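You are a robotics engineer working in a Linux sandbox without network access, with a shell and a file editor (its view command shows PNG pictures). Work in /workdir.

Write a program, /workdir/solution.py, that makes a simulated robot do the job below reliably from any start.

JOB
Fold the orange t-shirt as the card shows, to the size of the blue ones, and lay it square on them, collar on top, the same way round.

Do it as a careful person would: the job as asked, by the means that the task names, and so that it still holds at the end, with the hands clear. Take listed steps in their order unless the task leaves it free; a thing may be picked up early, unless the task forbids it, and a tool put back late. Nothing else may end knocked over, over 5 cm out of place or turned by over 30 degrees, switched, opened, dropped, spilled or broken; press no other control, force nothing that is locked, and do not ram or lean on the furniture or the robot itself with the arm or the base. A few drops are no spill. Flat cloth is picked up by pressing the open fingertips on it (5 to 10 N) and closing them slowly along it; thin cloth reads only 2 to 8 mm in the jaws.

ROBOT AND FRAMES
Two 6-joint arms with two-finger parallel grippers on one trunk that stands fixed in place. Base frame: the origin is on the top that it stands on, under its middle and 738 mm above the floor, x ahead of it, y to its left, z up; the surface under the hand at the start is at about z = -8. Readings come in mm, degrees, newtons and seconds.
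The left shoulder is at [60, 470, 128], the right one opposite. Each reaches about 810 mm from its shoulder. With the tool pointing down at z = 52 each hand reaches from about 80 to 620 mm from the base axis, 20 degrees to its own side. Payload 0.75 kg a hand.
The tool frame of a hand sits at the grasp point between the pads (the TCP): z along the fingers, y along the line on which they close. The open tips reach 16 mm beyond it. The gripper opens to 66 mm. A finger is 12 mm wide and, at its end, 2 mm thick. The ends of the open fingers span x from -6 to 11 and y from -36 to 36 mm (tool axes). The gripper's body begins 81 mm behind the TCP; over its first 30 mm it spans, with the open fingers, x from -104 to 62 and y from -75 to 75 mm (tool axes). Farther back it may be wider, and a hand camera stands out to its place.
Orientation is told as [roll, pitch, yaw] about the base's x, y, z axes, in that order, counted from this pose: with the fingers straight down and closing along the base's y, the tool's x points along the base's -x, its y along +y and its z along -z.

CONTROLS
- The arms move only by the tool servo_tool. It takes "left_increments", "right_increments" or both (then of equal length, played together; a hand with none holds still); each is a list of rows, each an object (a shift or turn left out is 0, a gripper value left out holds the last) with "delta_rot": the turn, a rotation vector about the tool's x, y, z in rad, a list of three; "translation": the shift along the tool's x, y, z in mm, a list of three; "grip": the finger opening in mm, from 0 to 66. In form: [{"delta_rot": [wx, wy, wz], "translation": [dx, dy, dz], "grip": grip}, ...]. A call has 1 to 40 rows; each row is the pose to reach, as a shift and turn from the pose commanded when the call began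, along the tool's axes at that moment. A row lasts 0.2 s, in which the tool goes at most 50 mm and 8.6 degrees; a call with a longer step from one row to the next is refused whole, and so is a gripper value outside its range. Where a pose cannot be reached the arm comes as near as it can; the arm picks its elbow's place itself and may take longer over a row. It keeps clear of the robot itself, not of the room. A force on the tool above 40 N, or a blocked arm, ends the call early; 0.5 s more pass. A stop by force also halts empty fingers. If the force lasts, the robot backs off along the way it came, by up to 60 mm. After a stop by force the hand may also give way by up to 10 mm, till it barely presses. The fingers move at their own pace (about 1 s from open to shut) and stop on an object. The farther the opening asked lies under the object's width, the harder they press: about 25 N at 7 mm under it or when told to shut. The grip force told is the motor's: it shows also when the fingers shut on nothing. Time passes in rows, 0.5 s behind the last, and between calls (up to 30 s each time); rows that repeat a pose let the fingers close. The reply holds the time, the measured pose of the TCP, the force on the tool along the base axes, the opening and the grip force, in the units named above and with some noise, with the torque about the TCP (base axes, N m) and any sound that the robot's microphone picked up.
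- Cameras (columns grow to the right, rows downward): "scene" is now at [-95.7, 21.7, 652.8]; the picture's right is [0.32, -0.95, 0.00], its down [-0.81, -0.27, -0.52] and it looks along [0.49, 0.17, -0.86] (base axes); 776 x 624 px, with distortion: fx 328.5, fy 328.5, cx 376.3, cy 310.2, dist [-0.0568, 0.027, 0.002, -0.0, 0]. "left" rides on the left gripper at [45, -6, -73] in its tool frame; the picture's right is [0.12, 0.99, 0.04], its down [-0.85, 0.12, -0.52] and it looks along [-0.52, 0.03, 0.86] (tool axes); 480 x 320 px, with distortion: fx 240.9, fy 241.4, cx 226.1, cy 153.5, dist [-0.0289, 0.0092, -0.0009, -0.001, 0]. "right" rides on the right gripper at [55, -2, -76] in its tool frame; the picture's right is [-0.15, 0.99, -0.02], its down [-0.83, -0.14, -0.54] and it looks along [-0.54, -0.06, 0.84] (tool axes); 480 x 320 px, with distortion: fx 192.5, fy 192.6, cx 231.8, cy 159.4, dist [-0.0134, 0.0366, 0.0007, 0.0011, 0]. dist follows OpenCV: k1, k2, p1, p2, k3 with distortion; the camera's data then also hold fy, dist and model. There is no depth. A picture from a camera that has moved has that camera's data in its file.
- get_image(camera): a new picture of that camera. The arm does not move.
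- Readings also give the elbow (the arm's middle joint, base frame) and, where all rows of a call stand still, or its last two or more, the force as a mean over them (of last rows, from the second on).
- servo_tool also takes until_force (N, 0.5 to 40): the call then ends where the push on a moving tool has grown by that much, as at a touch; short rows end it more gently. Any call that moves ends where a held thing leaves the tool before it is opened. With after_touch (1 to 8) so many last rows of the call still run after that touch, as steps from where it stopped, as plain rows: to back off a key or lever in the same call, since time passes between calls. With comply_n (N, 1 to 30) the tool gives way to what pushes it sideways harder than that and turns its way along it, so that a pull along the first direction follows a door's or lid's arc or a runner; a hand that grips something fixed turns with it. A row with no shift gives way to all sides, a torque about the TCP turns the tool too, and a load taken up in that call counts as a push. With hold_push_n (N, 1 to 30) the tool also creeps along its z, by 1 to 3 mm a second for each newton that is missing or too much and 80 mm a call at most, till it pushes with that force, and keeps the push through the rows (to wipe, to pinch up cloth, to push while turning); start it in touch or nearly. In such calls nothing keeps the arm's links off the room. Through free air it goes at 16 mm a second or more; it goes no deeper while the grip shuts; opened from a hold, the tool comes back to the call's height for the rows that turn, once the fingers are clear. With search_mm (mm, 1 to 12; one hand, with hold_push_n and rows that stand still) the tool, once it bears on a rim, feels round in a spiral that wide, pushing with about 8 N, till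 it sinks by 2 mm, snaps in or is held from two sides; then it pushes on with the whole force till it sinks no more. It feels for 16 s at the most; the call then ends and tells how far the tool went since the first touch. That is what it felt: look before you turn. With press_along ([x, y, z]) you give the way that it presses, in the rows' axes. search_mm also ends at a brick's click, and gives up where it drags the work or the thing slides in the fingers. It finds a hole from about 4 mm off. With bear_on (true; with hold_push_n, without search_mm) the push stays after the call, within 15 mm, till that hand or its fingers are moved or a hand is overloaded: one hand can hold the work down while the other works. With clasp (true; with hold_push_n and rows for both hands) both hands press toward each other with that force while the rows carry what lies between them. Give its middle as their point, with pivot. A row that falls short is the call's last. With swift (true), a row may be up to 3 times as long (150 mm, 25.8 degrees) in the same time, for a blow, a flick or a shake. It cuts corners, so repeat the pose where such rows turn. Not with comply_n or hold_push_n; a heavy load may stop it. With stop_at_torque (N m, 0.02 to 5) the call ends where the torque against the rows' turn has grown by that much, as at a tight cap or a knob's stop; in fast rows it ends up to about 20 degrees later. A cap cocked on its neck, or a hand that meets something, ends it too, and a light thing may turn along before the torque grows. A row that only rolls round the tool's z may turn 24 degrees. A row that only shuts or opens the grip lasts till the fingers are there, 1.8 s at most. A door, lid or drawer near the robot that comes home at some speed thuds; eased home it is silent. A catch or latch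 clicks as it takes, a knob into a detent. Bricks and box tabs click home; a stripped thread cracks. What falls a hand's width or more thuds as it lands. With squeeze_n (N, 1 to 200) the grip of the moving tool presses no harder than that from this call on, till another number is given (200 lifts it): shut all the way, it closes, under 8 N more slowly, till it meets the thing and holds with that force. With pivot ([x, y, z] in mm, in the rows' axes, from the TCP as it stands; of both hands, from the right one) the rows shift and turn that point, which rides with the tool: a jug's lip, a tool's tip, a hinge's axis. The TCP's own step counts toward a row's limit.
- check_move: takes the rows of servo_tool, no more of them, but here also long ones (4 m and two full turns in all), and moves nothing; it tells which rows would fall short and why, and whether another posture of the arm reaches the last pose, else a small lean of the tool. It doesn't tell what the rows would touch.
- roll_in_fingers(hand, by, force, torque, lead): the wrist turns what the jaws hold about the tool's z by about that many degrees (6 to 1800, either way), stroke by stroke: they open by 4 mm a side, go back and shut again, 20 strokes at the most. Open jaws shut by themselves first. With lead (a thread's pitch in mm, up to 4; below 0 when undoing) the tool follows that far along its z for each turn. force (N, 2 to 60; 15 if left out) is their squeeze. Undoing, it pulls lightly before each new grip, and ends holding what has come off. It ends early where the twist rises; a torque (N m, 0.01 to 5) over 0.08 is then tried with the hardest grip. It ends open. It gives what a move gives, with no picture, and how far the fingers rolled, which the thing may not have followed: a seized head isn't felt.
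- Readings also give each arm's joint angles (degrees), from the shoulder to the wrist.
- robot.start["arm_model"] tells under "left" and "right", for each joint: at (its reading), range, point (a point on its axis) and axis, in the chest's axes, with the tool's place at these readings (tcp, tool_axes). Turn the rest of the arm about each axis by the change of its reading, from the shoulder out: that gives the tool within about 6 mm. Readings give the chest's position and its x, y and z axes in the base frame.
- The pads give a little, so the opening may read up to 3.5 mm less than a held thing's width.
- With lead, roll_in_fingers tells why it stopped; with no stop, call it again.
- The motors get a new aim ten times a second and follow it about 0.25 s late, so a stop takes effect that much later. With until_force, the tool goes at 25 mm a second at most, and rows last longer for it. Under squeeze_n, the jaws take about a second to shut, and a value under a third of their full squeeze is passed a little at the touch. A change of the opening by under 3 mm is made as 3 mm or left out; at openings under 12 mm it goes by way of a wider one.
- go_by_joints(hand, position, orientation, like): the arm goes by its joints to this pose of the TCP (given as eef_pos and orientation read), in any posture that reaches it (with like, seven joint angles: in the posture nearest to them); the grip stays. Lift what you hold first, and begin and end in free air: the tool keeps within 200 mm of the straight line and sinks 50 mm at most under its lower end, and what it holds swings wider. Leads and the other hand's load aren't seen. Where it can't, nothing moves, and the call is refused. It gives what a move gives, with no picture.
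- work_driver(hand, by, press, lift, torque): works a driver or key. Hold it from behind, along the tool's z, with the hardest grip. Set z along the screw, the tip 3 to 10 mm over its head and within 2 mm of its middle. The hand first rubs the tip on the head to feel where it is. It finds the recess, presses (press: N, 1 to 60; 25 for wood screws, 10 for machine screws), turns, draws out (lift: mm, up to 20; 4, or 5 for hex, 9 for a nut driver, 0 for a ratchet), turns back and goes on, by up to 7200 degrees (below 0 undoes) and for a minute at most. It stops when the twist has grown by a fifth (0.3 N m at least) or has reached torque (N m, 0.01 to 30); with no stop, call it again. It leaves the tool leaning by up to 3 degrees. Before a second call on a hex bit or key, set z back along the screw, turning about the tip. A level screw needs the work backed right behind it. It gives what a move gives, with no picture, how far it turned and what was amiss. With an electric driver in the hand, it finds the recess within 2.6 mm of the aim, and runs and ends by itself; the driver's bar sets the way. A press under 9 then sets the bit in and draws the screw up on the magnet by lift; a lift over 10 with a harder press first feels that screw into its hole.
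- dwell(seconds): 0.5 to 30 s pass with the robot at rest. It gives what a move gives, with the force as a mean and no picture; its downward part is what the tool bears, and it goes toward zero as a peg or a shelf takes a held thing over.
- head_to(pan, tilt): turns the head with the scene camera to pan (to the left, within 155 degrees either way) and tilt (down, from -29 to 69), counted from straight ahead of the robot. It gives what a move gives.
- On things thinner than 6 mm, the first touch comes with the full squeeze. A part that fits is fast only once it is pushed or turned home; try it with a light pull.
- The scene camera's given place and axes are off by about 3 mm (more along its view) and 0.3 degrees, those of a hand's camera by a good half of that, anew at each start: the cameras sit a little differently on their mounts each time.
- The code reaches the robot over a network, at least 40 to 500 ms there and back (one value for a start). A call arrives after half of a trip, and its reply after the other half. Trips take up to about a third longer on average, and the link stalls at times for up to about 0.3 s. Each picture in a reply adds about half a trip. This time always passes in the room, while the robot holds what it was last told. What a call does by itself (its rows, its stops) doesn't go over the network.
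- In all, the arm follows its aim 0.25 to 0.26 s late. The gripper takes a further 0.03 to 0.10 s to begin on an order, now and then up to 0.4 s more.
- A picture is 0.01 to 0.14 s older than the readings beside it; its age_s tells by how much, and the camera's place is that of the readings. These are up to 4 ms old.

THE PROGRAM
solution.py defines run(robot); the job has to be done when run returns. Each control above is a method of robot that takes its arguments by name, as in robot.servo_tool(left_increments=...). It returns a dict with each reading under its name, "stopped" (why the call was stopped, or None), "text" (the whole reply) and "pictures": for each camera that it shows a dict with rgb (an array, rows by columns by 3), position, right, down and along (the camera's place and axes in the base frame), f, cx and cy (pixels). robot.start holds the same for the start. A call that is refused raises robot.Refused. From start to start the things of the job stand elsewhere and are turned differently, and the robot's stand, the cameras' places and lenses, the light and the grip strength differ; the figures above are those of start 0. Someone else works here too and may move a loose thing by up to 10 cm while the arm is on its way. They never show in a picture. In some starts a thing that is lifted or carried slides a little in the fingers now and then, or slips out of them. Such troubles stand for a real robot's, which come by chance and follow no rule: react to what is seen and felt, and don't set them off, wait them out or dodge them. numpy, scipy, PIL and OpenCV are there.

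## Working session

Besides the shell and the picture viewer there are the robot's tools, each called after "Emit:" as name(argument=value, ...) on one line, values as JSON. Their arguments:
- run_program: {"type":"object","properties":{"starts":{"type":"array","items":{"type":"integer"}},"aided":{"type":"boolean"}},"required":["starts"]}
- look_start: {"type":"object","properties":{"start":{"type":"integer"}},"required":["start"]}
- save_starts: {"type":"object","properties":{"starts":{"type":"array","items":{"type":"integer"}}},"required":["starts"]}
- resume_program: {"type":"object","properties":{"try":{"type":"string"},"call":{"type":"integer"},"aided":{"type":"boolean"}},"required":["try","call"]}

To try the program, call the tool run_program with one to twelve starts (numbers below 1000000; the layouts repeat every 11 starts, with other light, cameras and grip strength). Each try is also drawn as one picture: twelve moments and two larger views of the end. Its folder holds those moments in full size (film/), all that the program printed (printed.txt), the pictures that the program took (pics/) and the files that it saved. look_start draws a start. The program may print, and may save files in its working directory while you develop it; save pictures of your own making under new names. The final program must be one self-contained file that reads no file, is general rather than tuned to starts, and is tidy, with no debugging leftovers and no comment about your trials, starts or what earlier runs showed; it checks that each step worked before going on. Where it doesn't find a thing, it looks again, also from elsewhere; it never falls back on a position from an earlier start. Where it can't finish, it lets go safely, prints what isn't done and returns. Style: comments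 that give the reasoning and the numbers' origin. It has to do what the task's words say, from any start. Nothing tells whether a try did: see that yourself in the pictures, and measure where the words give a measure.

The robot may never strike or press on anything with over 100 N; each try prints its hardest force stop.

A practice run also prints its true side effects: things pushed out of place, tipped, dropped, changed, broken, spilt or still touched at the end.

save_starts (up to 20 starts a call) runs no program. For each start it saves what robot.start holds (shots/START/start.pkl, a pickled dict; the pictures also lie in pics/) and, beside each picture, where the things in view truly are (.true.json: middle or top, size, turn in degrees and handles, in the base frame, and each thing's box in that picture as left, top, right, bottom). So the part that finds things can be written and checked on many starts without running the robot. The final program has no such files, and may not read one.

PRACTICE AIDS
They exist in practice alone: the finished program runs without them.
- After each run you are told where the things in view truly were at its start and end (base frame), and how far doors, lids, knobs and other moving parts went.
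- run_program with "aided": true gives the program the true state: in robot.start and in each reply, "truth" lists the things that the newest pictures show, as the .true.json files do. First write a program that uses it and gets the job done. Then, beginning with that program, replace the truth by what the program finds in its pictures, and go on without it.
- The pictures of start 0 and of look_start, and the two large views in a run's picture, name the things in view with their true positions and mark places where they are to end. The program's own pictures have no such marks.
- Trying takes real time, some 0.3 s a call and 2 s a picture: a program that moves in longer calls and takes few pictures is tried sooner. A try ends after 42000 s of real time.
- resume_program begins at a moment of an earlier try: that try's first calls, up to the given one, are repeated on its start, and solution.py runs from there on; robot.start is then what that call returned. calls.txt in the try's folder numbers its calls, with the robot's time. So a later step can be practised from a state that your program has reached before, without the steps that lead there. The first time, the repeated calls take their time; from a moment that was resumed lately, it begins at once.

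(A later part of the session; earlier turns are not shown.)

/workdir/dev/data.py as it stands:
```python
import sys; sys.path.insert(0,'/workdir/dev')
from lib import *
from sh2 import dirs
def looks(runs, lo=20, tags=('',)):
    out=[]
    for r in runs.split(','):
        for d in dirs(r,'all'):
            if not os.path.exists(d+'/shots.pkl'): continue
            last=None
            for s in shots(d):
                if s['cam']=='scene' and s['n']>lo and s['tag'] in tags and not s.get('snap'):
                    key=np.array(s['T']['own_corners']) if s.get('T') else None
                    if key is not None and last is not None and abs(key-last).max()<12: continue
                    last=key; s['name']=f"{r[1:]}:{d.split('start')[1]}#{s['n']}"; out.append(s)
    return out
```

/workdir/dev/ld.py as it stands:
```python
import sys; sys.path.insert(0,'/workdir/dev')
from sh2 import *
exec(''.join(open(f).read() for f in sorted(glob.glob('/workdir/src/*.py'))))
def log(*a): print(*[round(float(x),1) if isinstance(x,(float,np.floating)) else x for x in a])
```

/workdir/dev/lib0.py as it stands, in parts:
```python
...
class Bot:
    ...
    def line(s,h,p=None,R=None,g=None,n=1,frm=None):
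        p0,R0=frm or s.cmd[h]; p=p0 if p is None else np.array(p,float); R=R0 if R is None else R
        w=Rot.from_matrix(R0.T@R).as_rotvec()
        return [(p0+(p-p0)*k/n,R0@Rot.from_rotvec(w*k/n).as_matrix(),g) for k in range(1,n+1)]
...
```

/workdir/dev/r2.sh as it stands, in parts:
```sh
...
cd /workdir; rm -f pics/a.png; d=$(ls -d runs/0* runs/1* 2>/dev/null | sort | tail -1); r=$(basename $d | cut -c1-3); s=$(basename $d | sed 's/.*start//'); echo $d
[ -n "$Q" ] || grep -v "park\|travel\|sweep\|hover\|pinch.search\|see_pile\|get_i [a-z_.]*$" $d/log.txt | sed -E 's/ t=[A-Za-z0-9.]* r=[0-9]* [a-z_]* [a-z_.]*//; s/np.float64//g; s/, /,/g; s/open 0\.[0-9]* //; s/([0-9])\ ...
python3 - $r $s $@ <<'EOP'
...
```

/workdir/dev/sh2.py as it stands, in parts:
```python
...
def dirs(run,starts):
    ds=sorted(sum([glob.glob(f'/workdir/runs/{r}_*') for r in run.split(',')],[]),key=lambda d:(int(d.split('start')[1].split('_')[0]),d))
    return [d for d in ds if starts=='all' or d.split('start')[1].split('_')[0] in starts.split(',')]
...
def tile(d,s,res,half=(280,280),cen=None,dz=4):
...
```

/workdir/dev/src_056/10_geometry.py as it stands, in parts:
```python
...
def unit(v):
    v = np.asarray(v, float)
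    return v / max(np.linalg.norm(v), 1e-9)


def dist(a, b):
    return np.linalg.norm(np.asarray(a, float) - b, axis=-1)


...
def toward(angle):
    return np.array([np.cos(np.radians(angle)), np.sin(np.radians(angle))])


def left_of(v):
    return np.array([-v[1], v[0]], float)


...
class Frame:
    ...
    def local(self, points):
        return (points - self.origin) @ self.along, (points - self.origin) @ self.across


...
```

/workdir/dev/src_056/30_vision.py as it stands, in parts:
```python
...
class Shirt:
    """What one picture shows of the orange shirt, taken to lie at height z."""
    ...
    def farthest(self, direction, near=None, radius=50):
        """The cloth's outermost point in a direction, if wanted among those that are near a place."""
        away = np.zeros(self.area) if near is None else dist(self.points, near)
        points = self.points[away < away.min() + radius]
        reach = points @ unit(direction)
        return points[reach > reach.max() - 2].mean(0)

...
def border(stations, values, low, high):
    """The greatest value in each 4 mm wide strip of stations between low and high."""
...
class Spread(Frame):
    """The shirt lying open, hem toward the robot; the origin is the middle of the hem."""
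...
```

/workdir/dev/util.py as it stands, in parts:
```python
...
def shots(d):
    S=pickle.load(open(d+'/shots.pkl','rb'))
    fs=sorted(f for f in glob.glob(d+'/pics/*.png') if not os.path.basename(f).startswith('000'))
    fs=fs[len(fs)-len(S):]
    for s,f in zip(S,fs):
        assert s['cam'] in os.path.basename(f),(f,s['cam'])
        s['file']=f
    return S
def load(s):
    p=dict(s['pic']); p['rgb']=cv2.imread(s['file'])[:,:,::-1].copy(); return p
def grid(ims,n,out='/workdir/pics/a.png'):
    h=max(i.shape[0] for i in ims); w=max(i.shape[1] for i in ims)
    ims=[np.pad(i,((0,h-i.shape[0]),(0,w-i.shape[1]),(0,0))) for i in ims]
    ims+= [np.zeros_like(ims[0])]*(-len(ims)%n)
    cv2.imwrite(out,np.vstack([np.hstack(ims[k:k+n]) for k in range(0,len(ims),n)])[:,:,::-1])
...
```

View /workdir/pics/a.png

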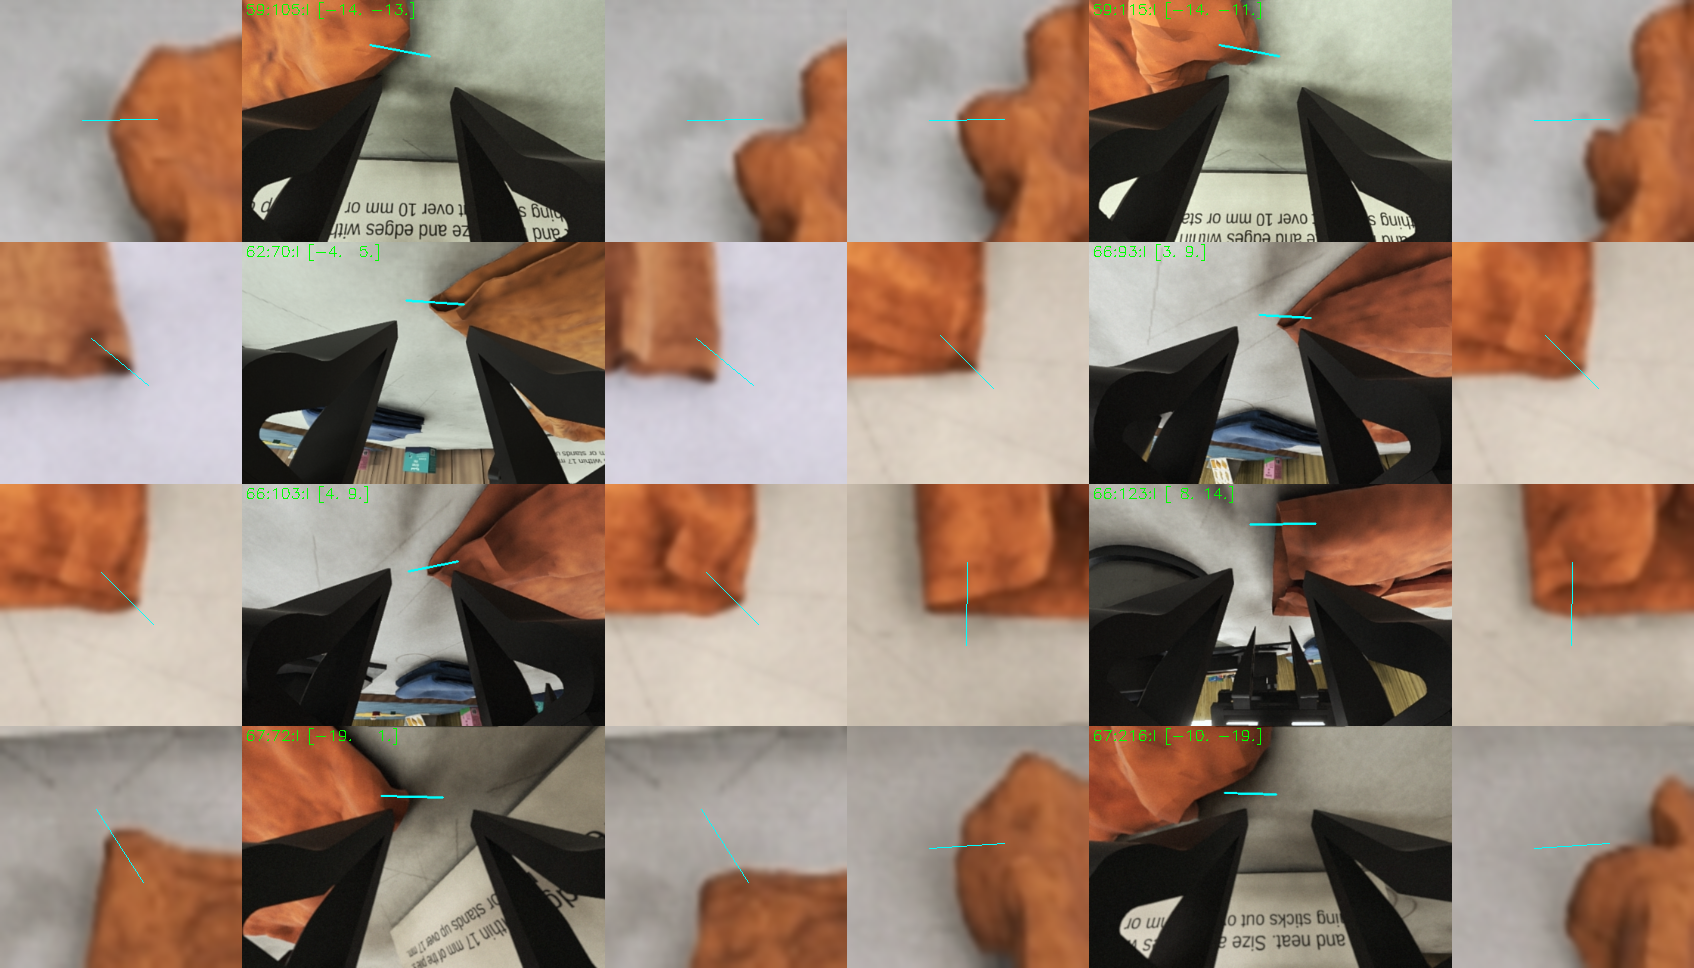

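```bash
cd /workdir && cat > dev/sc.py <<'E'
# scoop outcomes against the hand camera's shift along the closing line
exec(open('/workdir/dev/ld.py').read())
import re
def hands(l):
    return {m[1]:np.array(m[2].split(),float) for m in re.finditer(r'\| ([lr]) \[([^\]]*)\] g',l)}
R=[]
for run in sys.argv[1].split(','):
  for d in dirs(run,'all'):
    S=shots(d); L={int(l.split()[0]):l for l in open(d+'/log.txt') if l[0].isdigit()}
    for k,s in enumerate(S):
        if s['cam']=='scene' or 'note' not in s or s['note'][0] is None: continue
        tag=s['tag'].split('.')[0]
        if tag not in ('hang','fold_side','fold_hem_up'): continue
        before=[x for x in S[:k] if x['cam']=='scene' and x['marks']][-1]; c=s['note'][1]
        m=min(before['marks'],key=lambda m:dist(m.mean(0),c)); inw=unit(m[1]-m[0])
        a=s['st'][s['cam']]; line=left_of(toward(a[3])); line*=np.sign(line@inw)
        n=s['n']; op=None; z=None
        while n+1 in L and 'pinch' in L[n+1] and 'hover' not in L[n+1]:
            n+=1; h=hands(L[n]).get(s['cam'][0])
            if h is not None:
                if 'press' in L[n]: tilt=h[4:6]@line; z=h[2]-s['job']['floor'][s['cam']]
                else: op=h[6]
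        if op is not None: R.append((run,d[-2:],tag,s['cam'][0],s['note'][0]@line,tilt,z,op,c))
for run in sys.argv[1].split(','):
    A=np.array([r[4:8] for r in R if r[0]==run]); print(run,len(A),'tilt',A[:,1].mean().round(1),A[:,1].std().round(1))
    for lo,hi in ((-40,-12),(-12,-6),(-6,0),(0,6),(6,12),(12,40)):
        B=A[(A[:,0]>=lo)&(A[:,0]<hi)]
        if len(B): print(f'  {lo}..{hi}: n {len(B)} fail {(B[:,3]<1).sum()} op {B[B[:,3]>=1,3].mean():.1f}',end=';')
    print()
pickle.dump(R,open('/tmp/sc.pkl','wb'))
E
python3 dev/sc.py 041,050,054,055,056
```

```text
Traceback (most recent call last):
  File "/workdir/dev/sc.py", line 23, in <module>
    if op is not None: R.append((run,d[-2:],tag,s['cam'][0],s['note'][0]@line,tilt,z,op,c))
                                                                              ^^^^
NameError: name 'tilt' is not defined. Did you mean: 'tile'?
```

```bash
cd /workdir && sed -i 's/op=None; z=None/op=None; z=0; tilt=0/' dev/sc.py && python3 dev/sc.py 041,050,054,055,056; grep -n "7 \* inward\|scoop" dev/src_041/40*.py dev/src_050/40*.py | cut -c1-170
```

```text
041 140 tilt 0.0 0.0
  -40..-12: n 4 fail 1 op 3.7;  -12..-6: n 13 fail 0 op 3.0;  -6..0: n 36 fail 0 op 2.8;  0..6: n 57 fail 2 op 2.9;  6..12: n 26 fail 2 op 2.6;  12..40: n 4 fail 0 op 3.2;
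050 138 tilt 3.5 2.7
  -12..-6: n 13 fail 0 op 2.5;  -6..0: n 33 fail 0 op 2.4;  0..6: n 56 fail 4 op 2.5;  6..12: n 29 fail 1 op 2.3;  12..40: n 7 fail 3 op 2.1;
054 180 tilt 5.5 2.7
  -40..-12: n 2 fail 0 op 2.9;  -12..-6: n 18 fail 0 op 2.4;  -6..0: n 49 fail 4 op 2.5;  0..6: n 67 fail 7 op 2.5;  6..12: n 33 fail 0 op 2.5;  12..40: n 11 fail 2 op 2.6;
055 140 tilt 5.3 3.2
  -40..-12: n 3 fail 0 op 2.2;  -12..-6: n 18 fail 1 op 2.5;  -6..0: n 43 fail 3 op 2.7;  0..6: n 39 fail 3 op 2.6;  6..12: n 31 fail 2 op 2.5;  12..40: n 6 fail 1 op 2.6;
056 292 tilt 1.7 1.7
  -40..-12: n 6 fail 0 op 2.9;  -12..-6: n 38 fail 0 op 2.8;  -6..0: n 87 fail 0 op 2.7;  0..6: n 92 fail 2 op 2.5;  6..12: n 58 fail 5 op 2.4;  12..40: n 11 fail 3 op 2.2;
dev/src_041/40_handling.py:8:# Where the fingertips meet on the cloth and how they get there.  In a scoop the inner finger pins
dev/src_041/40_handling.py:10:Grip = namedtuple("Grip", "point closing opening scoop")
dev/src_041/40_handling.py:161:        # A corner can be pleated up from any direction; a scoop has to cross its edge.
dev/src_041/40_handling.py:162:        return best_postures([postures(hand, at(grips[hand].point, self.floor[hand]), grips[hand].closing, 45 if grips[hand].scoop else 90)
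dev/src_041/40_handling.py:168:        for g in grips.values(): self.robot.mark(g.point - g.closing * g.opening * (1 if g.scoop else .5), g.point + g.closing * g.opening 
dev/src_041/40_handling.py:175:            inward = grip.scoop * line * np.sign(line @ grip.closing)
dev/src_050/40_handling.py:8:# Where the fingertips meet on the cloth and how they get there.  In a scoop the inner finger pins
dev/src_050/40_handling.py:10:Grip = namedtuple("Grip", "point closing opening scoop")
dev/src_050/40_handling.py:185:        # A corner can be pleated up from any direction; a scoop has to cross its edge.
dev/src_050/40_handling.py:186:        return best_postures([postures(hand, at(grips[hand].point, self.floor[hand]), grips[hand].closing, 45 if grips[hand].scoop else 90)
dev/src_050/40_handling.py:192:        for g in grips.values(): self.robot.mark(g.point - g.closing * g.opening * (1 if g.scoop else .5), g.point + g.closing * g.opening 
dev/src_050/40_handling.py:199:            inward = grip.scoop * line * np.sign(line @ grip.closing)
```

```bash
cd /workdir && head -c 700 dev/cam.py; echo ....; head -c 500 dev/fit1.py; echo ....; head -c 500 dev/fit3.py; echo ....; cat dev/sh2.py | head -40; python3 - <<'E'
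import pickle,glob
s=pickle.load(open(sorted(glob.glob('/workdir/shots/*/start.pkl'))[0],'rb'))
print(s['arm_model']['left'])
E
```

```text
import numpy as np, cv2
def project(p, P):
    P=np.asarray(P,float)
    d=P-np.asarray(p['position'])
    z=d@np.asarray(p['along']); x=d@np.asarray(p['right'])/z; y=d@np.asarray(p['down'])/z
    k1,k2,p1,p2,k3=p['dist']; r2=x*x+y*y
    k=1+k1*r2+k2*r2*r2+k3*r2**3
    xd=x*k+2*p1*x*y+p2*(r2+2*x*x); yd=y*k+p1*(r2+2*y*y)+2*p2*x*y
    return np.stack([p['f']*xd+p['cx'],p['fy']*yd+p['cy']],-1)
def topdown(p,z,x0,x1,y0,y1,res=1.0):
    xs=np.arange(x1,x0,-res); ys=np.arange(y1,y0,-res)
    X,Y=np.meshgrid(xs,ys,indexing='ij')
    uv=project(p,np.stack([X,Y,np.full_like(X,z)],-1)).astype(np.float32)
    return cv2.remap(np.ascontiguousarray(p['rgb']),uv[...,0],uv[...,1],cv2.INTER_CUBIC)
....
from data import *
import time
HALF = np.array([(0, 150), (255, 147), (250, 190), (335, 228), (395, 135), (430, 52), (421, 0)], float)
PATTERN = np.vstack([HALF, HALF[-2::-1] * [1, -1]])
def table():
    inside=np.zeros((260,260),np.uint8); cv2.fillPoly(inside,[np.round((PATTERN[:,::-1]-[0,215])/4+130).astype(np.int32)],1)
    d=4*np.where(inside,.5-ndimage.distance_transform_edt(inside),ndimage.distance_transform_edt(1-inside)-.5)+2
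    n=heading(np.gradient(ndimage.gaussian_filter(d,1.5)))
   ....
from data import *
ims=[]
for s in looks(sys.argv[1]):
    sh=Shirt(load(s),s['z']+4)
    if not int(sys.argv[2])*1000<=sh.area<int(sys.argv[3])*1000: continue
    F=Pattern(sh)
    im,f=crop(u8(sh.colours),sh.points.mean(0),280,.33)
    poly(im,f,[F.place(*q) for q in np.vstack([HALF_PATTERN, HALF_PATTERN[-2::-1] * [1, -1]])],(0,0,255))
    for q in s['T']['own_corners'][:2]: cv2.circle(im,f(q),2,(255,0,0),-1)
    for q in F.hem[:2]: cv2.circle(im,f(q),5,(255,0,255),1)
    for q in F.shoulders[....
# usage: sh2.py RUN starts res ncol selector   selector: python expr on (S, k, s) list -> indexes
import sys; sys.path.insert(0,'/workdir/dev')
import os
if os.path.exists("/workdir/pics/a.png"): os.remove("/workdir/pics/a.png")
from util import *
def dirs(run,starts):
    ds=sorted(sum([glob.glob(f'/workdir/runs/{r}_*') for r in run.split(',')],[]),key=lambda d:(int(d.split('start')[1].split('_')[0]),d))
    return [d for d in ds if starts=='all' or d.split('start')[1].split('_')[0] in starts.split(',')]
def air(s): return any(v[2]>60 and v[-1]<1 for v in s['st'].values())
def tile(d,s,res,half=(280,280),cen=None,dz=4):
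    p=load(s)
    if s['cam']!='scene':
        k=2*half[1]/res/480; im=cv2.resize(p['rgb'],None,fx=k,fy=k,interpolation=cv2.INTER_AREA)
    elif air(s) and s.get('snap'):
        c=project(p,np.mean([v[:3]-[0,0,min(v[2]/2,130)] for v in s['st'].values() if v[-1]<1],0)); r=int(half[1]*.62)
        im=cv2.resize(cv2.getRectSubPix(p['rgb'],(2*r,int(2*r*half[0]/half[1])),(float(c[0]),float(c[1]))),(int(2*half[1]/res),int(2*half[0]/res)),interpolation=cv2.INTER_CUBIC)
    else:
        c=cen if cen is not None else (np.array(s['T']['centre']) if s.get('T') else s.get('cen',(320,0)))
        if half[0]>=270: c=(320,c[1])
        im=topdown(p,s.get('z',-5)+dz,c[0]-half[0],c[0]+half[0],c[1]-half[1],c[1]+half[1],res); f=lambda q:(int((c[1]+half[1]-q[1])/res),int((c[0]+half[0]-q[0])/res))
        if s.get('T'):
            for q,col in zip(s['T']['own_corners']+[s['T']['neck']],[(255,0,0)]*2+[(0,200,0)]*2+[(0,0,255)]): cv2.circle(im,f(q),2,col,-1)
        for m in s.get('marks',[]):
            cv2.polylines(im,[np.array([f(q) for q in m],np.int32)],False,(0,255,255),1)
    return label(im,d.split('start')[1]+f" #{s.get('n','')} "+s['tag'][-18:]+(f" t{s['T']['top_z']-s['z']:.0f}" if s.get('T') else ''),.4)
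{'at': [35.79, -12.14, 0.0, 79.47, -0.01, 113.45, 35.72], 'range': [[-175.0, 175.0], [-104.0, 70.0], [0.0, 0.0], [2.0, 178.0], [-175.0, 175.0], [-105.0, 126.0], [-175.0, 175.0]], 'point': [[60.0, 470.0, -48.0], [60.0, 470.0, 0.0], [60.0, 470.0, 0.0], [56.0, 472.9, 305.8], [205.7, 364.9, 382.9], [280.6, 311.0, 421.5], [279.4, 311.8, 316.7]], 'axis': [[0.0, 0.0, -1.0], [0.5848, 0.8112, 0.0], [0.0, 0.0, 0.0], [0.5848, 0.8112, 0.0], [-0.7485, 0.5396, -0.3854], [0.5848, 0.8112, 0.0001], [0.011, -0.0081, 0.9999]], 'slides': [False, False, False, False, False, False, False], 'tcp': [278.5, 312.6, 221.8], 'tool_axes': [[-0.9999, 0.0002, 0.0102], [0.0003, 1.0, 0.0081], [-0.0102, 0.0081, -0.9999]]}
```

```bash
cd /workdir && for s in 57 58 59 60 61 62 63 64 65 66 67 68; do echo -n "$s: "; grep -m1 '^pile' runs/056_start$s/log.txt | awk '{printf "pile %s %s ", $(NF-1), $NF}'; grep -E '^edge|^size.* l 4' runs/056_start$s/log.txt | sed -E 's/^edge.*(\[[^[]*\])$/\1/; s/^size.* w ([0-9]*).*/w\1;/' | tr '\n' ' '; echo; done; grep -A22 -m1 'fold_left_side' runs/056_start62/log.txt | cut -c1-230; cat dev/fo.py
```

```text
57: pile 179.30 212.80 [86.8 76.8] w167; [86.2 78.3] w162; 
58: pile 178.53 212.89 [84.3 84.7] w161; 
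59: pile 178.40 212.52 [93.9 64.4] w163; [85.1 71. ] w158; 
60: pile 176.91 211.06 [67.8 61.3] w150; [61.3 62.2] w153; [84.6 91.8] w164; 
61: pile 176.46 208.93 [55.9 61.4] w157; [80.9 71.3] w166; 
62: pile 181.24 213.20 [97.1 87.5] [103.6  88.3] w180; [89.9 75.9] w177; [99.5 81.5] w176; [100.4  86.5] w179; 
63: pile 179.25 214.57 [84.1 79.6] w160; 
64: pile 186.24 213.55 [89.6 71.2] w172; 
65: pile 181.62 213.32 [49.6 55. ] w128; [80.3 70.3] w161; [79.3 69.7] w155; 
66: pile 177.39 212.09 [83.9 76.3] [83.9 78.3] [83.5 78.9] w160; 
67: pile 177.21 214.23 [77.7 78.9] w158; [91.9 82. ] w156; [81.1 79.9] w164; 
68: pile 175.51 210.13 [87.1 80. ] w149; [78.3 68.4] w156; 
59 t=None r=1546 get_i fold.fold_left_side.search [[145, -152, -4], [136, 126, 1], [479, 161, 6], [484, -185, 7], [546, 37, -3]] open 0.87 top 24.0 B [[310, -434, 24], [318, -436, 4]]
60 t=124.3 r=1550 servo fold_side.pinch.hover | l [489.3 217. 24. 6.2 -0.3 -1.3 38.4] g0 F[ 2 -1 4] | r [134.3 138.5 20.4 51.3 11.5 11.9 36.7] g0 F[-1 -8 3]
61 t=None r=1550 get_i fold_side.pinch.correction
   note [-11.  -3.] [489.7 217.3]
62 t=None r=1551 get_i fold_side.pinch.correction
   note [ 2. -1.] [136.2 143.3]
63 t=126.1 r=1564 servo fold_side.pinch.press | l [480.9 215. -6. 6.2 0.1 -1.7 38.8] g1 F[ 3 0 14] | r [136.6 145.4 0.4 51.3 11.7 11.7 37.1] g0 F[ -2 -19 8]
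press [ 0.5  0.8 -3.4] [ 0.8  6.5 -7.4]
64 t=127.1 r=1582 servo fold_side.pinch.press | l [480.9 215.1 -6.1 6.2 0.2 -1.8 38.8] g0 F[ 4 -2 14] | r [136.9 147.6 0.4 51.4 11.8 12.1 37.2] g1 F[-1 1 16]
press [ 0.5  0.9 -4. ] [ 0.8 -1.2 -6.4]
65 t=129.7 r=1635 servo fold_left_side.fold_side.pinch | l [478.6 199. -4.2 6.6 -0.7 -1.6 3.1] g2 F[-9 6 0] | r [150.7 135.7 0.1 51.6 11.6 11.5 3.2] g6 F[0 5 4]
fold 85.87 62.76 0.00 -81.00
66 t=133.0 r=1697 servo fold.fold_left_side.fold_side | l [495.7 44.9 7.4 6.2 20.3 6.5 3.1] g2 F[ 2 -3 4] | r [162.1 20.7 1.8 -29.6 -3.5 28.1 2.7] g5 F[ 2 10 -2]
67 t=134.9 r=1731 servo fold_left_side.fold_side.let_go | l [498.7 25.4 65.5 5.9 23.6 3.8 24. ] g0 F[ 18 -23 0] | r [163.7 -1.5 73.6 -29.9 -3.8 27.6 23.8] g0 F[ 0 2 -6]
68 t=137.8 r=1734 servo let_go.park.travel | l [301.5 437.8 225.1 0.1 -0.4 0.3 50.3] g0 F[ 8 -1 2] | r [ 298.4 -439.7 224.7 -0.2 -0.7 0. 50. ] g0 F[-7 -1 -6]
69 t=None r=1735 get_i fold.fold_right_side.search [[143, -154, -4], [149, 16, 0], [496, 46, 3], [483, -185, 7], [545, 38, -3]] open 0.71 top 23.0 B [[310, -434, 24], [318, -436, 4]]
edge [140.7  -1.2] 6.26 [97.1 87.5]
70 t=141.8 r=1739 servo fold_side.pinch.hover | l [ 152.4 -154.7 21. -38.7 16.3 -12.4 38.4] g0 F[0 1 4] | r [ 488.1 -185.1 25.1 5.9 -1. 1.5 37.9] g0 F[-1 -1 4]
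71 t=None r=1739 get_i fold_side.pinch.correction
   note [-7. -7.] [ 489.7 -181.8]
72 t=None r=1740 get_i fold_side.pinch.correction
   note [-4.  5.] [ 151.1 -154. ]
73 t=143.6 r=1754 servo fold_side.pinch.press | l [ 147. -148.7 -8.4 -38.7 15.1 -11.2 38.6] g0 F[ 0 -5 8] | r [ 482.1 -188.5 -5.2 5.6 -0.9 1.6 38.2] g1 F[ 0 0 13]
import sys; sys.path.insert(0,'/workdir/dev')
from sh2 import *
run,starts=sys.argv[1:3]; res=float(sys.argv[3]); ncol=int(sys.argv[4])
ims=[]
for d in dirs(run,starts):
    S=[s for s in shots(d) if s['cam']=='scene']; last=None
    for s in S:
        if s['tag'].endswith(('fold_left_side.search','fold_right_side.search','fold_hem_up.search')) and s['tag']!=last:
            ims.append(tile(d,{**s,'tag':''},res,(250,250),cen=(325,0))); last=s['tag']
grid(ims,ncol)
```

```bash
cd /workdir && python3 dev/fo.py 056 60,61,62,65 2.6 9
```

```text
(no output)
```

View /workdir/pics/a.png

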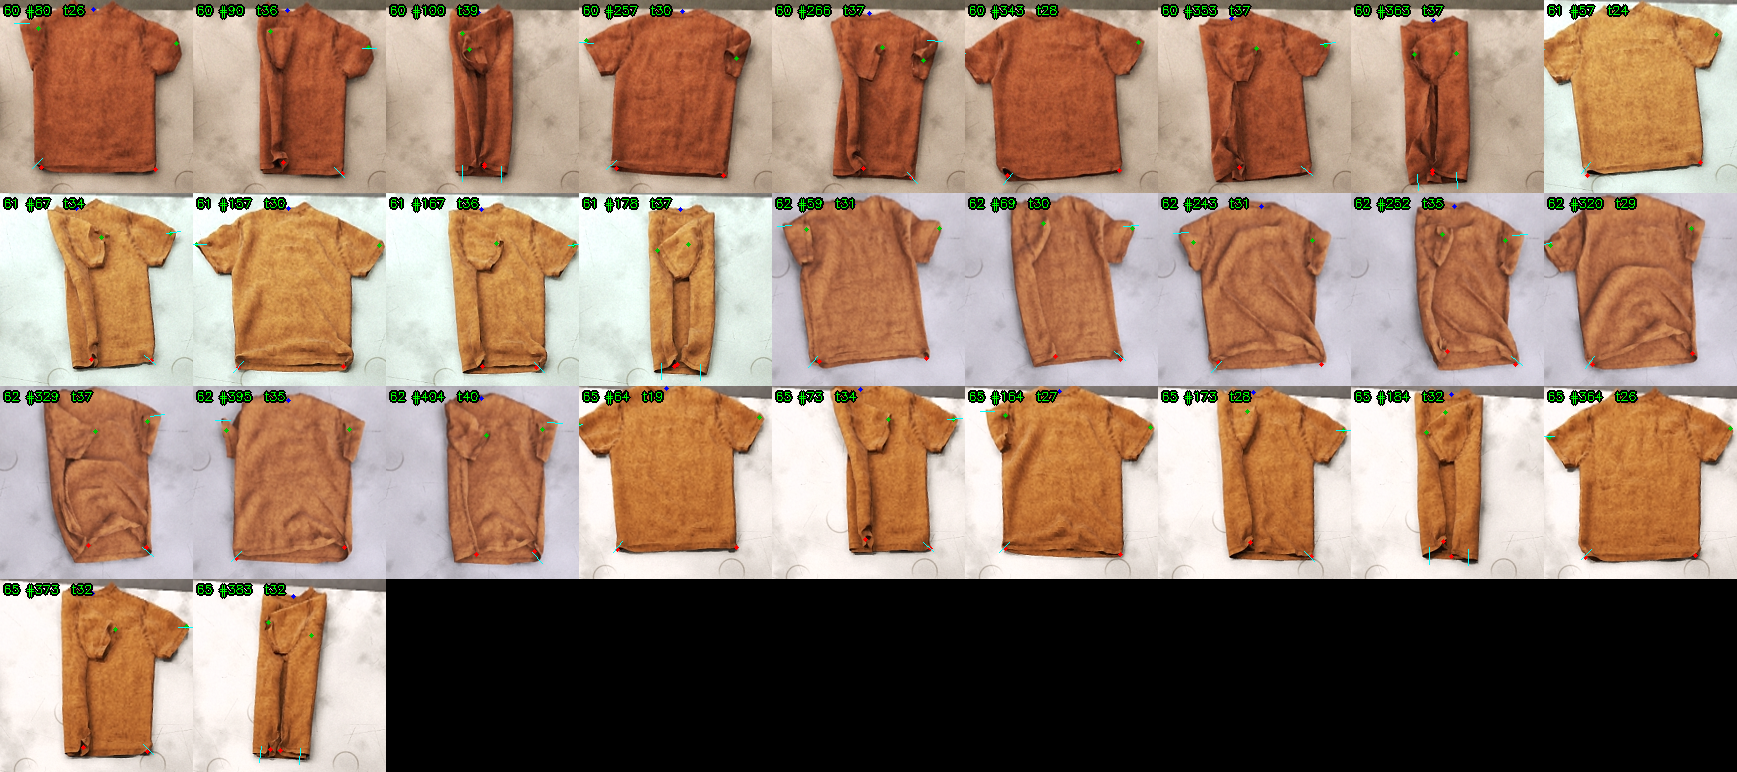

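```bash
cd /workdir && cat > dev/sl.py <<'E'
exec(open('/workdir/dev/ld.py').read())
np.set_printoptions(precision=0,suppress=True,linewidth=200)
import re
for d in dirs(sys.argv[1],'all'):
    S=[s for s in shots(d) if s['cam']=='scene']; out=[]
    for k,s in enumerate(S[:-2]):
        if s['tag'].endswith('fold_left_side.search') and S[k+1]['tag'].endswith('fold_right_side.search'):
            j=k+1
            while j<len(S) and S[j]['tag'].endswith('fold_right_side.search'): j+=1
            if j==len(S) or not S[j]['tag'].endswith('fold.search'): continue
            sh=[Shirt(load(x),x['z']+dz) for x,dz in ((s,4),(S[k+1],8),(S[j],8))]; F=Spread(sh[0])
            T=[np.array(x['T']['own_corners']+[x['T']['neck']])[:,:2] for x in (s,S[k+1],S[j])]
            V=[F.local(t)[1] for t in T]; r=np.argmin(V[0][:2])
            e=lambda q,side,st: np.array([np.quantile(border(F.local(q.points)[0],side*F.local(q.points)[1],*a),.4) for a in st])
            st=((330,380),(240,330),(30,110))
            g=[F.local(sh[i].farthest(.25*F.along+side*F.across)) for i,side in ((0,1),(1,-1))]
            print(d[-2:],s['n'],'slv',np.array(g).ravel(),'neck',np.diff([v[4] for v in V]),'hem',np.array([V[1][r]-V[0][r],V[2][1-r]-V[1][1-r]]),'L1',e(sh[1],1,st),'L2',e(sh[2],1,st),'R2',e(sh[2],-1,st))
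E
python3 dev/sl.py 054,055,056 | sed 's/\.//g; s/  */ /g; s/\[ /[/g'
```

```text
34 152 slv [372 194 350 -201] neck [0 -10] hem [-1 1] L1 [84 86 80] L2 [76 81 80] R2 [80 77 72]
35 66 slv [341 245 323 -239] neck [5 -1] hem [-8 -3] L1 [87 85 74] L2 [84 81 67] R2 [67 71 83]
36 103 slv [342 205 322 -239] neck [-6 -1] hem [3 -11] L1 [73 76 88] L2 [73 76 80] R2 [87 84 75]
36 205 slv [348 219 333 -238] neck [1 2] hem [1 3] L1 [87 87 76] L2 [87 85 71] R2 [77 76 77]
37 222 slv [359 172 343 -205] neck [-1 8] hem [5 4] L1 [99 99 81] L2 [113 106 85] R2 [76 70 63]
38 90 slv [340 197 312 -230] neck [-0 3] hem [13 2] L1 [92 91 87] L2 [91 88 81] R2 [78 76 74]
38 220 slv [324 226 318 -241] neck [0 6] hem [4 -15] L1 [86 87 90] L2 [92 88 76] R2 [85 84 79]
38 97 slv [363 179 316 -229] neck [-1 -4] hem [8 3] L1 [82 82 80] L2 [80 77 77] R2 [93 86 70]
39 71 slv [339 183 342 -201] neck [2 7] hem [0 1] L1 [82 83 76] L2 [88 85 76] R2 [70 74 87]
40 98 slv [347 182 335 -203] neck [1 5] hem [1 1] L1 [83 82 70] L2 [87 85 71] R2 [84 83 81]
42 94 slv [332 196 306 -212] neck [7 0] hem [1 -1] L1 [79 80 80] L2 [79 79 79] R2 [80 80 77]
43 133 slv [373 211 319 -236] neck [3 -10] hem [1 3] L1 [85 84 78] L2 [79 82 79] R2 [81 75 73]
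44 81 slv [337 251 338 -234] neck [1 -7] hem [-5 5] L1 [82 76 74] L2 [81 76 72] R2 [75 78 81]
45 86 slv [359 201 363 -200] neck [-4 5] hem [4 1] L1 [82 86 84] L2 [87 88 82] R2 [70 66 64]
46 80 slv [345 255 342 -225] neck [25 -4] hem [-11 -10] L1 [104 94 79] L2 [101 93 72] R2 [56 62 85]
47 77 slv [333 220 343 -210] neck [2 -1] hem [0 -13] L1 [97 88 73] L2 [96 84 62] R2 [81 82 88]
48 89 slv [333 237 327 -245] neck [0 -26] hem [-1 6] L1 [91 90 71] L2 [67 70 73] R2 [95 90 75]
49 122 slv [334 222 335 -219] neck [-4 -0] hem [5 -17] L1 [86 83 84] L2 [86 80 69] R2 [84 80 79]
50 132 slv [323 184 311 -236] neck [-1 -14] hem [15 -15] L1 [88 92 93] L2 [73 77 76] R2 [86 82 70]
51 70 slv [339 184 329 -244] neck [-3 -19] hem [2 1] L1 [80 82 86] L2 [64 70 87] R2 [103 91 65]
52 152 slv [344 243 356 -199] neck [-1 11] hem [1 -1] L1 [81 59 53] L2 [91 66 51] R2 [85 83 78]
53 76 slv [367 200 358 -194] neck [7 -5] hem [-2 2] L1 [81 82 73] L2 [78 79 75] R2 [74 75 69]
55 66 slv [327 230 342 -198] neck [0 -7] hem [6 0] L1 [84 86 85] L2 [77 79 78] R2 [84 79 64]
57 79 slv [366 186 333 -237] neck [0 -11] hem [-1 3] L1 [87 86 77] L2 [74 76 79] R2 [85 85 88]
57 318 slv [352 232 344 -190] neck [2 -3] hem [1 1] L1 [93 88 81] L2 [91 87 77] R2 [73 74 80]
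58 82 slv [315 210 325 -217] neck [0 -6] hem [-1 1] L1 [82 85 84] L2 [77 81 83] R2 [79 78 79]
59 123 slv [329 155 300 -194] neck [2 -1] hem [-11 10] L1 [91 92 55] L2 [92 95 63] R2 [70 71 74]
59 288 slv [394 165 320 -226] neck [4 -3] hem [-2 13] L1 [89 86 72] L2 [91 88 77] R2 [79 77 72]
60 80 slv [386 191 325 -214] neck [-3 4] hem [15 -21] L1 [76 70 72] L2 [80 71 66] R2 [83 82 77]
60 257 slv [326 241 356 -169] neck [15 6] hem [14 4] L1 [96 74 75] L2 [100 76 76] R2 [74 76 75]
60 343 slv [340 244 331 -223] neck [22 -24] hem [8 -1] L1 [106 100 101] L2 [88 88 98] R2 [81 76 65]
61 57 slv [340 243 314 -229] neck [8 10] hem [13 -16] L1 [84 65 73] L2 [96 73 72] R2 [79 80 79]
61 157 slv [337 239 318 -242] neck [-1 -17] hem [-2 3] L1 [86 80 70] L2 [69 68 72] R2 [98 97 84]
62 59 slv [374 183 327 -218] neck [1 2] hem [-2 0] L1 [93 99 88] L2 [100 103 88] R2 [84 78 76]
62 243 slv [362 198 326 -186] neck [-1 5] hem [-2 -3] L1 [87 90 77] L2 [90 92 76] R2 [83 86 80]
62 320 slv [346 218 351 -199] neck [1 10] hem [4 -8] L1 [95 96 83] L2 [101 100 76] R2 [81 78 67]
62 395 slv [364 184 356 -182] neck [-1 -1] hem [8 -5] L1 [100 98 88] L2 [101 99 85] R2 [84 85 69]
63 145 slv [311 252 333 -178] neck [19 1] hem [-5 -4] L1 [102 98 81] L2 [104 98 77] R2 [66 70 76]
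64 77 slv [339 246 327 -240] neck [1 -10] hem [-3 2] L1 [92 91 71] L2 [82 84 72] R2 [89 89 83]
65 64 slv [341 247 324 -242] neck [-2 -23] hem [-2 3] L1 [67 47 53] L2 [59 49 57] R2 [105 92 70]
65 164 slv [381 188 316 -241] neck [-1 -13] hem [5 -1] L1 [86 82 76] L2 [76 73 74] R2 [95 90 77]
65 364 slv [321 238 322 -241] neck [-2 -21] hem [12 16] L1 [84 83 80] L2 [68 72 88] R2 [97 86 60]
66 82 slv [357 226 328 -231] neck [-6 1] hem [2 5] L1 [82 85 79] L2 [81 85 83] R2 [77 76 69]
67 96 slv [339 247 326 -222] neck [18 1] hem [-4 -3] L1 [94 91 78] L2 [95 91 75] R2 [61 67 74]
67 225 slv [346 188 303 -202] neck [-2 -2] hem [-6 2] L1 [93 91 81] L2 [89 87 82] R2 [64 66 72]
67 384 slv [335 202 302 -248] neck [0 -28] hem [3 12] L1 [81 84 84] L2 [63 67 91] R2 [98 93 70]
68 67 slv [349 203 343 -182] neck [4 4] hem [-7 14] L1 [86 86 77] L2 [90 88 82] R2 [55 60 65]
68 214 slv [374 198 316 -231] neck [3 0] hem [-5 13] L1 [79 77 67] L2 [81 78 74] R2 [78 77 83]
```

```bash
cd /workdir && cat > /tmp/v.py <<'E'
exec(open('/workdir/dev/ld.py').read())
ims=[]
for run,st,n in (('056','65',64),('056','61',57),('056','60',257),('055','52',152)):
    d=dirs(run,st)[0]; S=[s for s in shots(d) if s['cam']=='scene' and s['n']>=n][:3]
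    ims+=[tile(d,{**s,'tag':''},1.75,(250,250),cen=(335,0)) for s in S]
grid(ims,6)
E
python3 /tmp/v.py; grep -E '^(6[5-9]|7[0-2]) t' runs/056_start65/log.txt | grep servo | cut -c1-220
```

```text
65 t=129.2 r=1386 servo fold_side.pinch.hover | l [473.1 262.3 32.3 3.5 -0.5 -1.7 38.8] g0 F[ 0 -1 4] | r [152.9 144.9 27.7 48.7 12.4 14. 36. ] g0 F[-1 3 4]
68 t=131.2 r=1399 servo fold_side.pinch.press | l [468.7 251.2 0.2 3.3 0.3 -2.2 38.4] g0 F[ 0 1 14] | r [155.7 157.3 1.9 48.8 13. 15.2 36.3] g0 F[ 0 2 13]
69 t=134.4 r=1460 servo fold_left_side.fold_side.pinch | l [465.3 234.1 1.3 3.7 -0.6 -1.4 2.5] g20 F[-10 6 1] | r [167.7 145. 1.5 48.7 12.6 12.5 3.1] g20 F[ 0 -4 5]
70 t=138.2 r=1533 servo fold.fold_left_side.fold_side | l [478.8 -29.9 10.1 3.3 25.9 -3.1 2.5] g20 F[-11 17 0] | r [172.2 19.3 9.9 -32.2 -2. 28.7 3.1] g20 F[ 4 10 -1]
71 t=139.9 r=1563 servo fold_left_side.fold_side.let_go | l [482. -48.2 68.6 3.1 31.1 -9.4 23.6] g0 F[ 15 -25 -1] | r [173.4 -5.5 78.6 -32.7 -2.5 27.7 23.9] g0 F[ 0 0 -8]
72 t=143.8 r=1576 servo let_go.park.travel | l [300. 438.6 226.3 0.1 -0.7 0.1 50.5] g0 F[ 9 -2 3] | r [ 297.9 -438.8 224.9 -0.1 -0.6 0. 51.1] g0 F[-5 -1 -6]
```

View /workdir/pics/a.png

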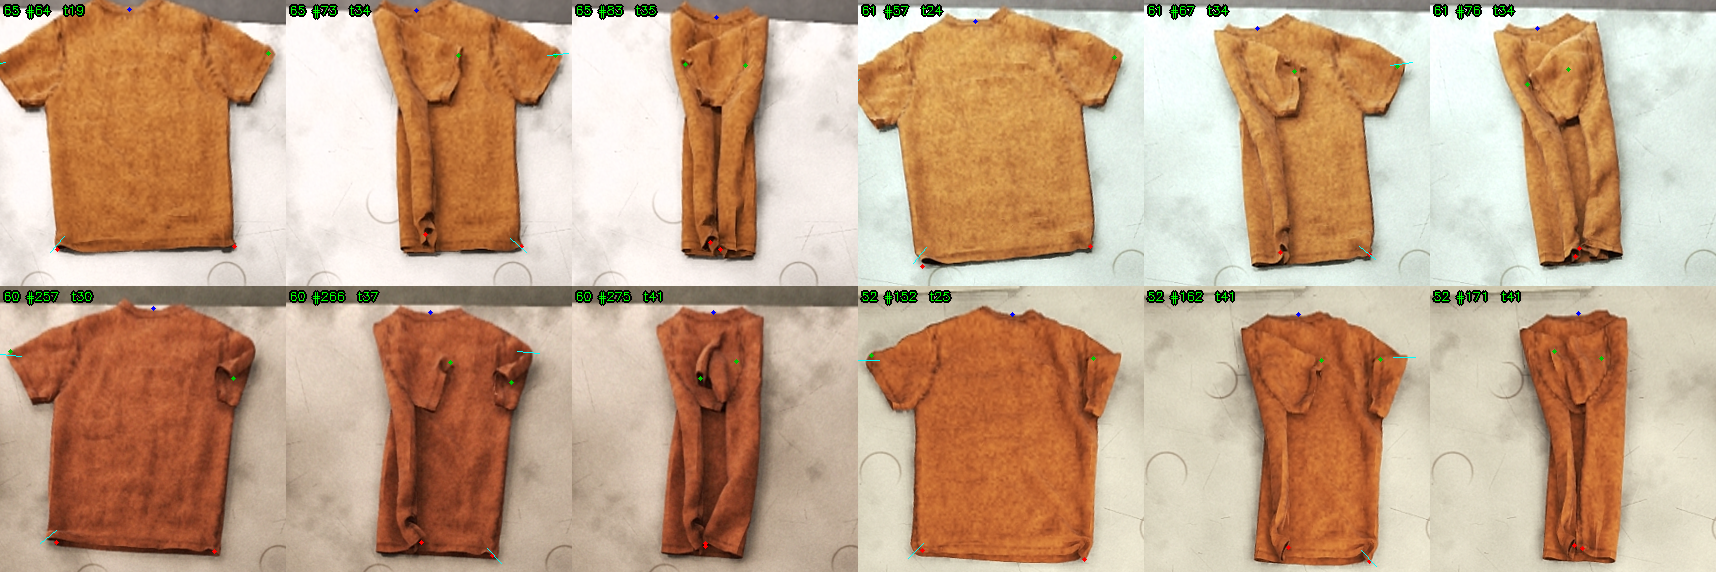

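```bash
cd /workdir && for s in 57 58 59 60 61 63 64 65 66 68; do grep -A1 '^judge' runs/056_start$s/log.txt | grep -v '^--' | sed -E 's/ (hem|sl)\[[^]]*\]//g; s/\.[0-9]*//g; s/ +/ /g; s/\[ /[/g; s/ \]/]/g; s/judge //' | paste - - | sed "s/^/$s /"; done; cat dev/ol.py; python3 dev/ol.py 056 all; python3 - <<'E'
import pickle
S=pickle.load(open('/workdir/runs/056_start58/shots.pkl','rb'))
print(S[-1]['T']); print(S[0]['B']); print(S[-1]['B'])
E
```

```text
57 [6 -16 96 91 -10] 5312 [5 -1 0 -7 -4 -3]	B[(-3,69),(3,-69),(194,-91),(200,91)] O[(18,85),(20,-86),(204,-99),(225,81)] neck(216,-7) top43
57 [6 -15 88 85 -2] 5551 [1 -4 -0 -5 -13 -5]	B[(-2,69),(2,-69),(192,-90),(200,90)] O[(23,89),(24,-76),(197,-86),(221,84)] neck(217,6) top50
58 [-0 -1 82 86 -2] 5220 [-9 -10 -3 -19 -16 -2]	B[(-2,69),(2,-69),(196,-90),(203,90)] O[(13,-80),(13,81),(195,-95),(212,73)] neck(214,4) top47
59 [2 -1 91 89 -2] 5462 [-0 -7 -5 3 -13 -4]	B[(-1,-68),(1,68),(190,-91),(200,91)] O[(1,63),(9,-89),(189,95),(202,-73)] neck(203,52) top57
59 [8 0 88 89 2] 5352 [-0 -5 -3 -17 -14 -3]	B[(-1,-67),(1,67),(190,-90),(201,90)] O[(9,74),(18,-76),(197,92),(215,-84)] neck(216,5) top55
60 [0 4 84 78 -6] 0 [23 -4 4 -1 -7 50]	B[(-1,67),(1,-67),(190,-90),(203,90)] O[(8,-57),(19,88),(207,-90),(213,76)] neck(211,-11) top52
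60 [0 3 93 87 -6] 5475 [1 -4 -1 -5 -7 -4]	B[(0,-67),(0,67),(189,-90),(201,90)] O[(1,-71),(11,85),(181,-102),(211,95)] neck(209,-7) top50
61 [-6 10 90 93 -10] 4921 [-2 -1 4 -18 -8 0]	B[(0,-67),(0,67),(197,-91),(203,91)] O[(7,-82),(17,96),(186,-102),(197,81)] neck(204,-15) top56
63 [6 -10 87 91 -6] 5128 [-3 -9 -5 -12 -13 -1]	B[(-2,-68),(2,68),(186,-90),(203,90)] O[(9,-80),(14,75),(207,87),(211,-98)] neck(208,-6) top48
64 [0 -6 90 88 6] 5704 [-2 -8 -3 -9 -11 -7]	B[(-3,68),(3,-68),(194,-90),(200,90)] O[(9,82),(18,-88),(199,88),(216,-81)] neck(211,13) top47
65 [2 2 95 85 10] 6033 [0 -8 -5 -16 -12 -10]	B[(-3,68),(3,-68),(200,-78),(221,78)] O[(9,-79),(11,90),(186,110),(214,-71)] neck(211,28) top49
65 [1 -11 86 83 -2] 6071 [-2 -3 -5 -19 -13 -10]	B[(-1,-68),(1,68),(192,-90),(199,90)] O[(12,78),(14,-72),(198,94),(203,-92)] neck(213,-2) top46
66 [-3 13 85 94 -2] 5033 [-0 -4 -1 -18 -14 -0]	B[(0,-69),(0,69),(189,-89),(202,89)] O[(-5,-85),(-4,74),(181,93),(201,-76)] neck(206,-1) top51
68 [2 -0 89 85 -2] 3505 [-2 -9 2 -8 -13 14]	B[(-2,67),(2,-67),(196,-90),(200,90)] O[(23,-68),(31,88),(200,-82),(211,81)] neck(210,6) top54
68 [-11 13 94 77 -14] 5997 [10 -12 5 -7 5 -10]	B[(-3,66),(3,-66),(195,-91),(199,91)] O[(6,-37),(18,106),(177,-92),(199,75)] neck(195,-14) top65
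# outlines of blue (before) and orange (after release) in the pile's frame
exec(open('/workdir/dev/ld.py').read())
ims=[]
for d in dirs(sys.argv[1],sys.argv[2]):
    S=[s for s in shots(d) if s['cam']=='scene']
    for k,b in enumerate(S):
        if 'unmoved' in b['tag'] or not (('fit' in b['tag'] or 'judge' in b['tag']) and not air(b) and min(v[-1] for v in b['st'].values())>5): continue
        a=[s for s in S[:k] if 'see_pile' in s['tag']][-1]
        pile=find_pile(load(a),a['z']); p=load(b)
        m=Shirt(p,b['z']+42).mask&Shirt(p,b['z']+58).mask
        K=1.15; uu,vv=np.meshgrid(250-np.arange(int(290*K))/K,130-np.arange(int(260*K))/K,indexing='ij')
        P=pile.origin+uu[...,None]*pile.along+vv[...,None]*pile.across
        px=project(p,np.dstack([P,np.full(uu.shape,b['z']+58)])).astype(np.float32); im=cv2.remap(p['rgb'],px[...,0],px[...,1],cv2.INTER_CUBIC)
        for mm,col in ((pile_patch(load(a),a['z'],False),(0,0,255)),(m,(255,0,0))):
            cv2.drawContours(im,cv2.findContours(value_at(mm,P).astype(np.uint8),0,1)[0],-1,col,1)
        for T,col in ((b['B'],(0,255,255)),(b['T'],(255,255,0))):
            for q in (T['corners']+[T.get('neck',T['centre'])] if T else []):
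                u,v=pile.local(np.array(q[:2])); cv2.circle(im,(int((130-v)*K),int((250-u)*K)),3,col,-1)
        ims.append(label(im,d.split('start')[1]+f" #{b['n']} h{heading(pile.along):.0f} {pile.width:.0f}x{pile.length:.0f}",.45))
grid(ims,5)
{'name': 'orange t-shirt', 'centre': [334.0, 280.0, 41.0], 'corners': [[276.0, 159.0, 52.0], [454.0, 252.0, 48.0], [375.0, 391.0, 56.0], [207.0, 314.0, 45.0]], 'top_z': 65.0, 'own_corners': [[257.0, 203.0, 41.0], [213.0, 292.0, 41.0], [316.0, 299.0, 38.0], [311.0, 331.0, 48.0]], 'lies_open': 0.26, 'neck': [240.0, 219.0, 39.0]}
{'name': 'folded blue t-shirt', 'centre': [337.0, 285.0, 23.0], 'corners': [[302.0, 162.0, 30.0], [470.0, 278.0, 23.0], [405.0, 401.0, 24.0], [216.0, 327.0, 30.0]], 'top_z': 34.0}
{'name': 'folded blue t-shirt', 'centre': [327.0, 271.0, 19.0], 'corners': [[259.0, 159.0, 16.0], [458.0, 266.0, 15.0], [391.0, 386.0, 22.0], [209.0, 308.0, 13.0]], 'top_z': 34.0}
```

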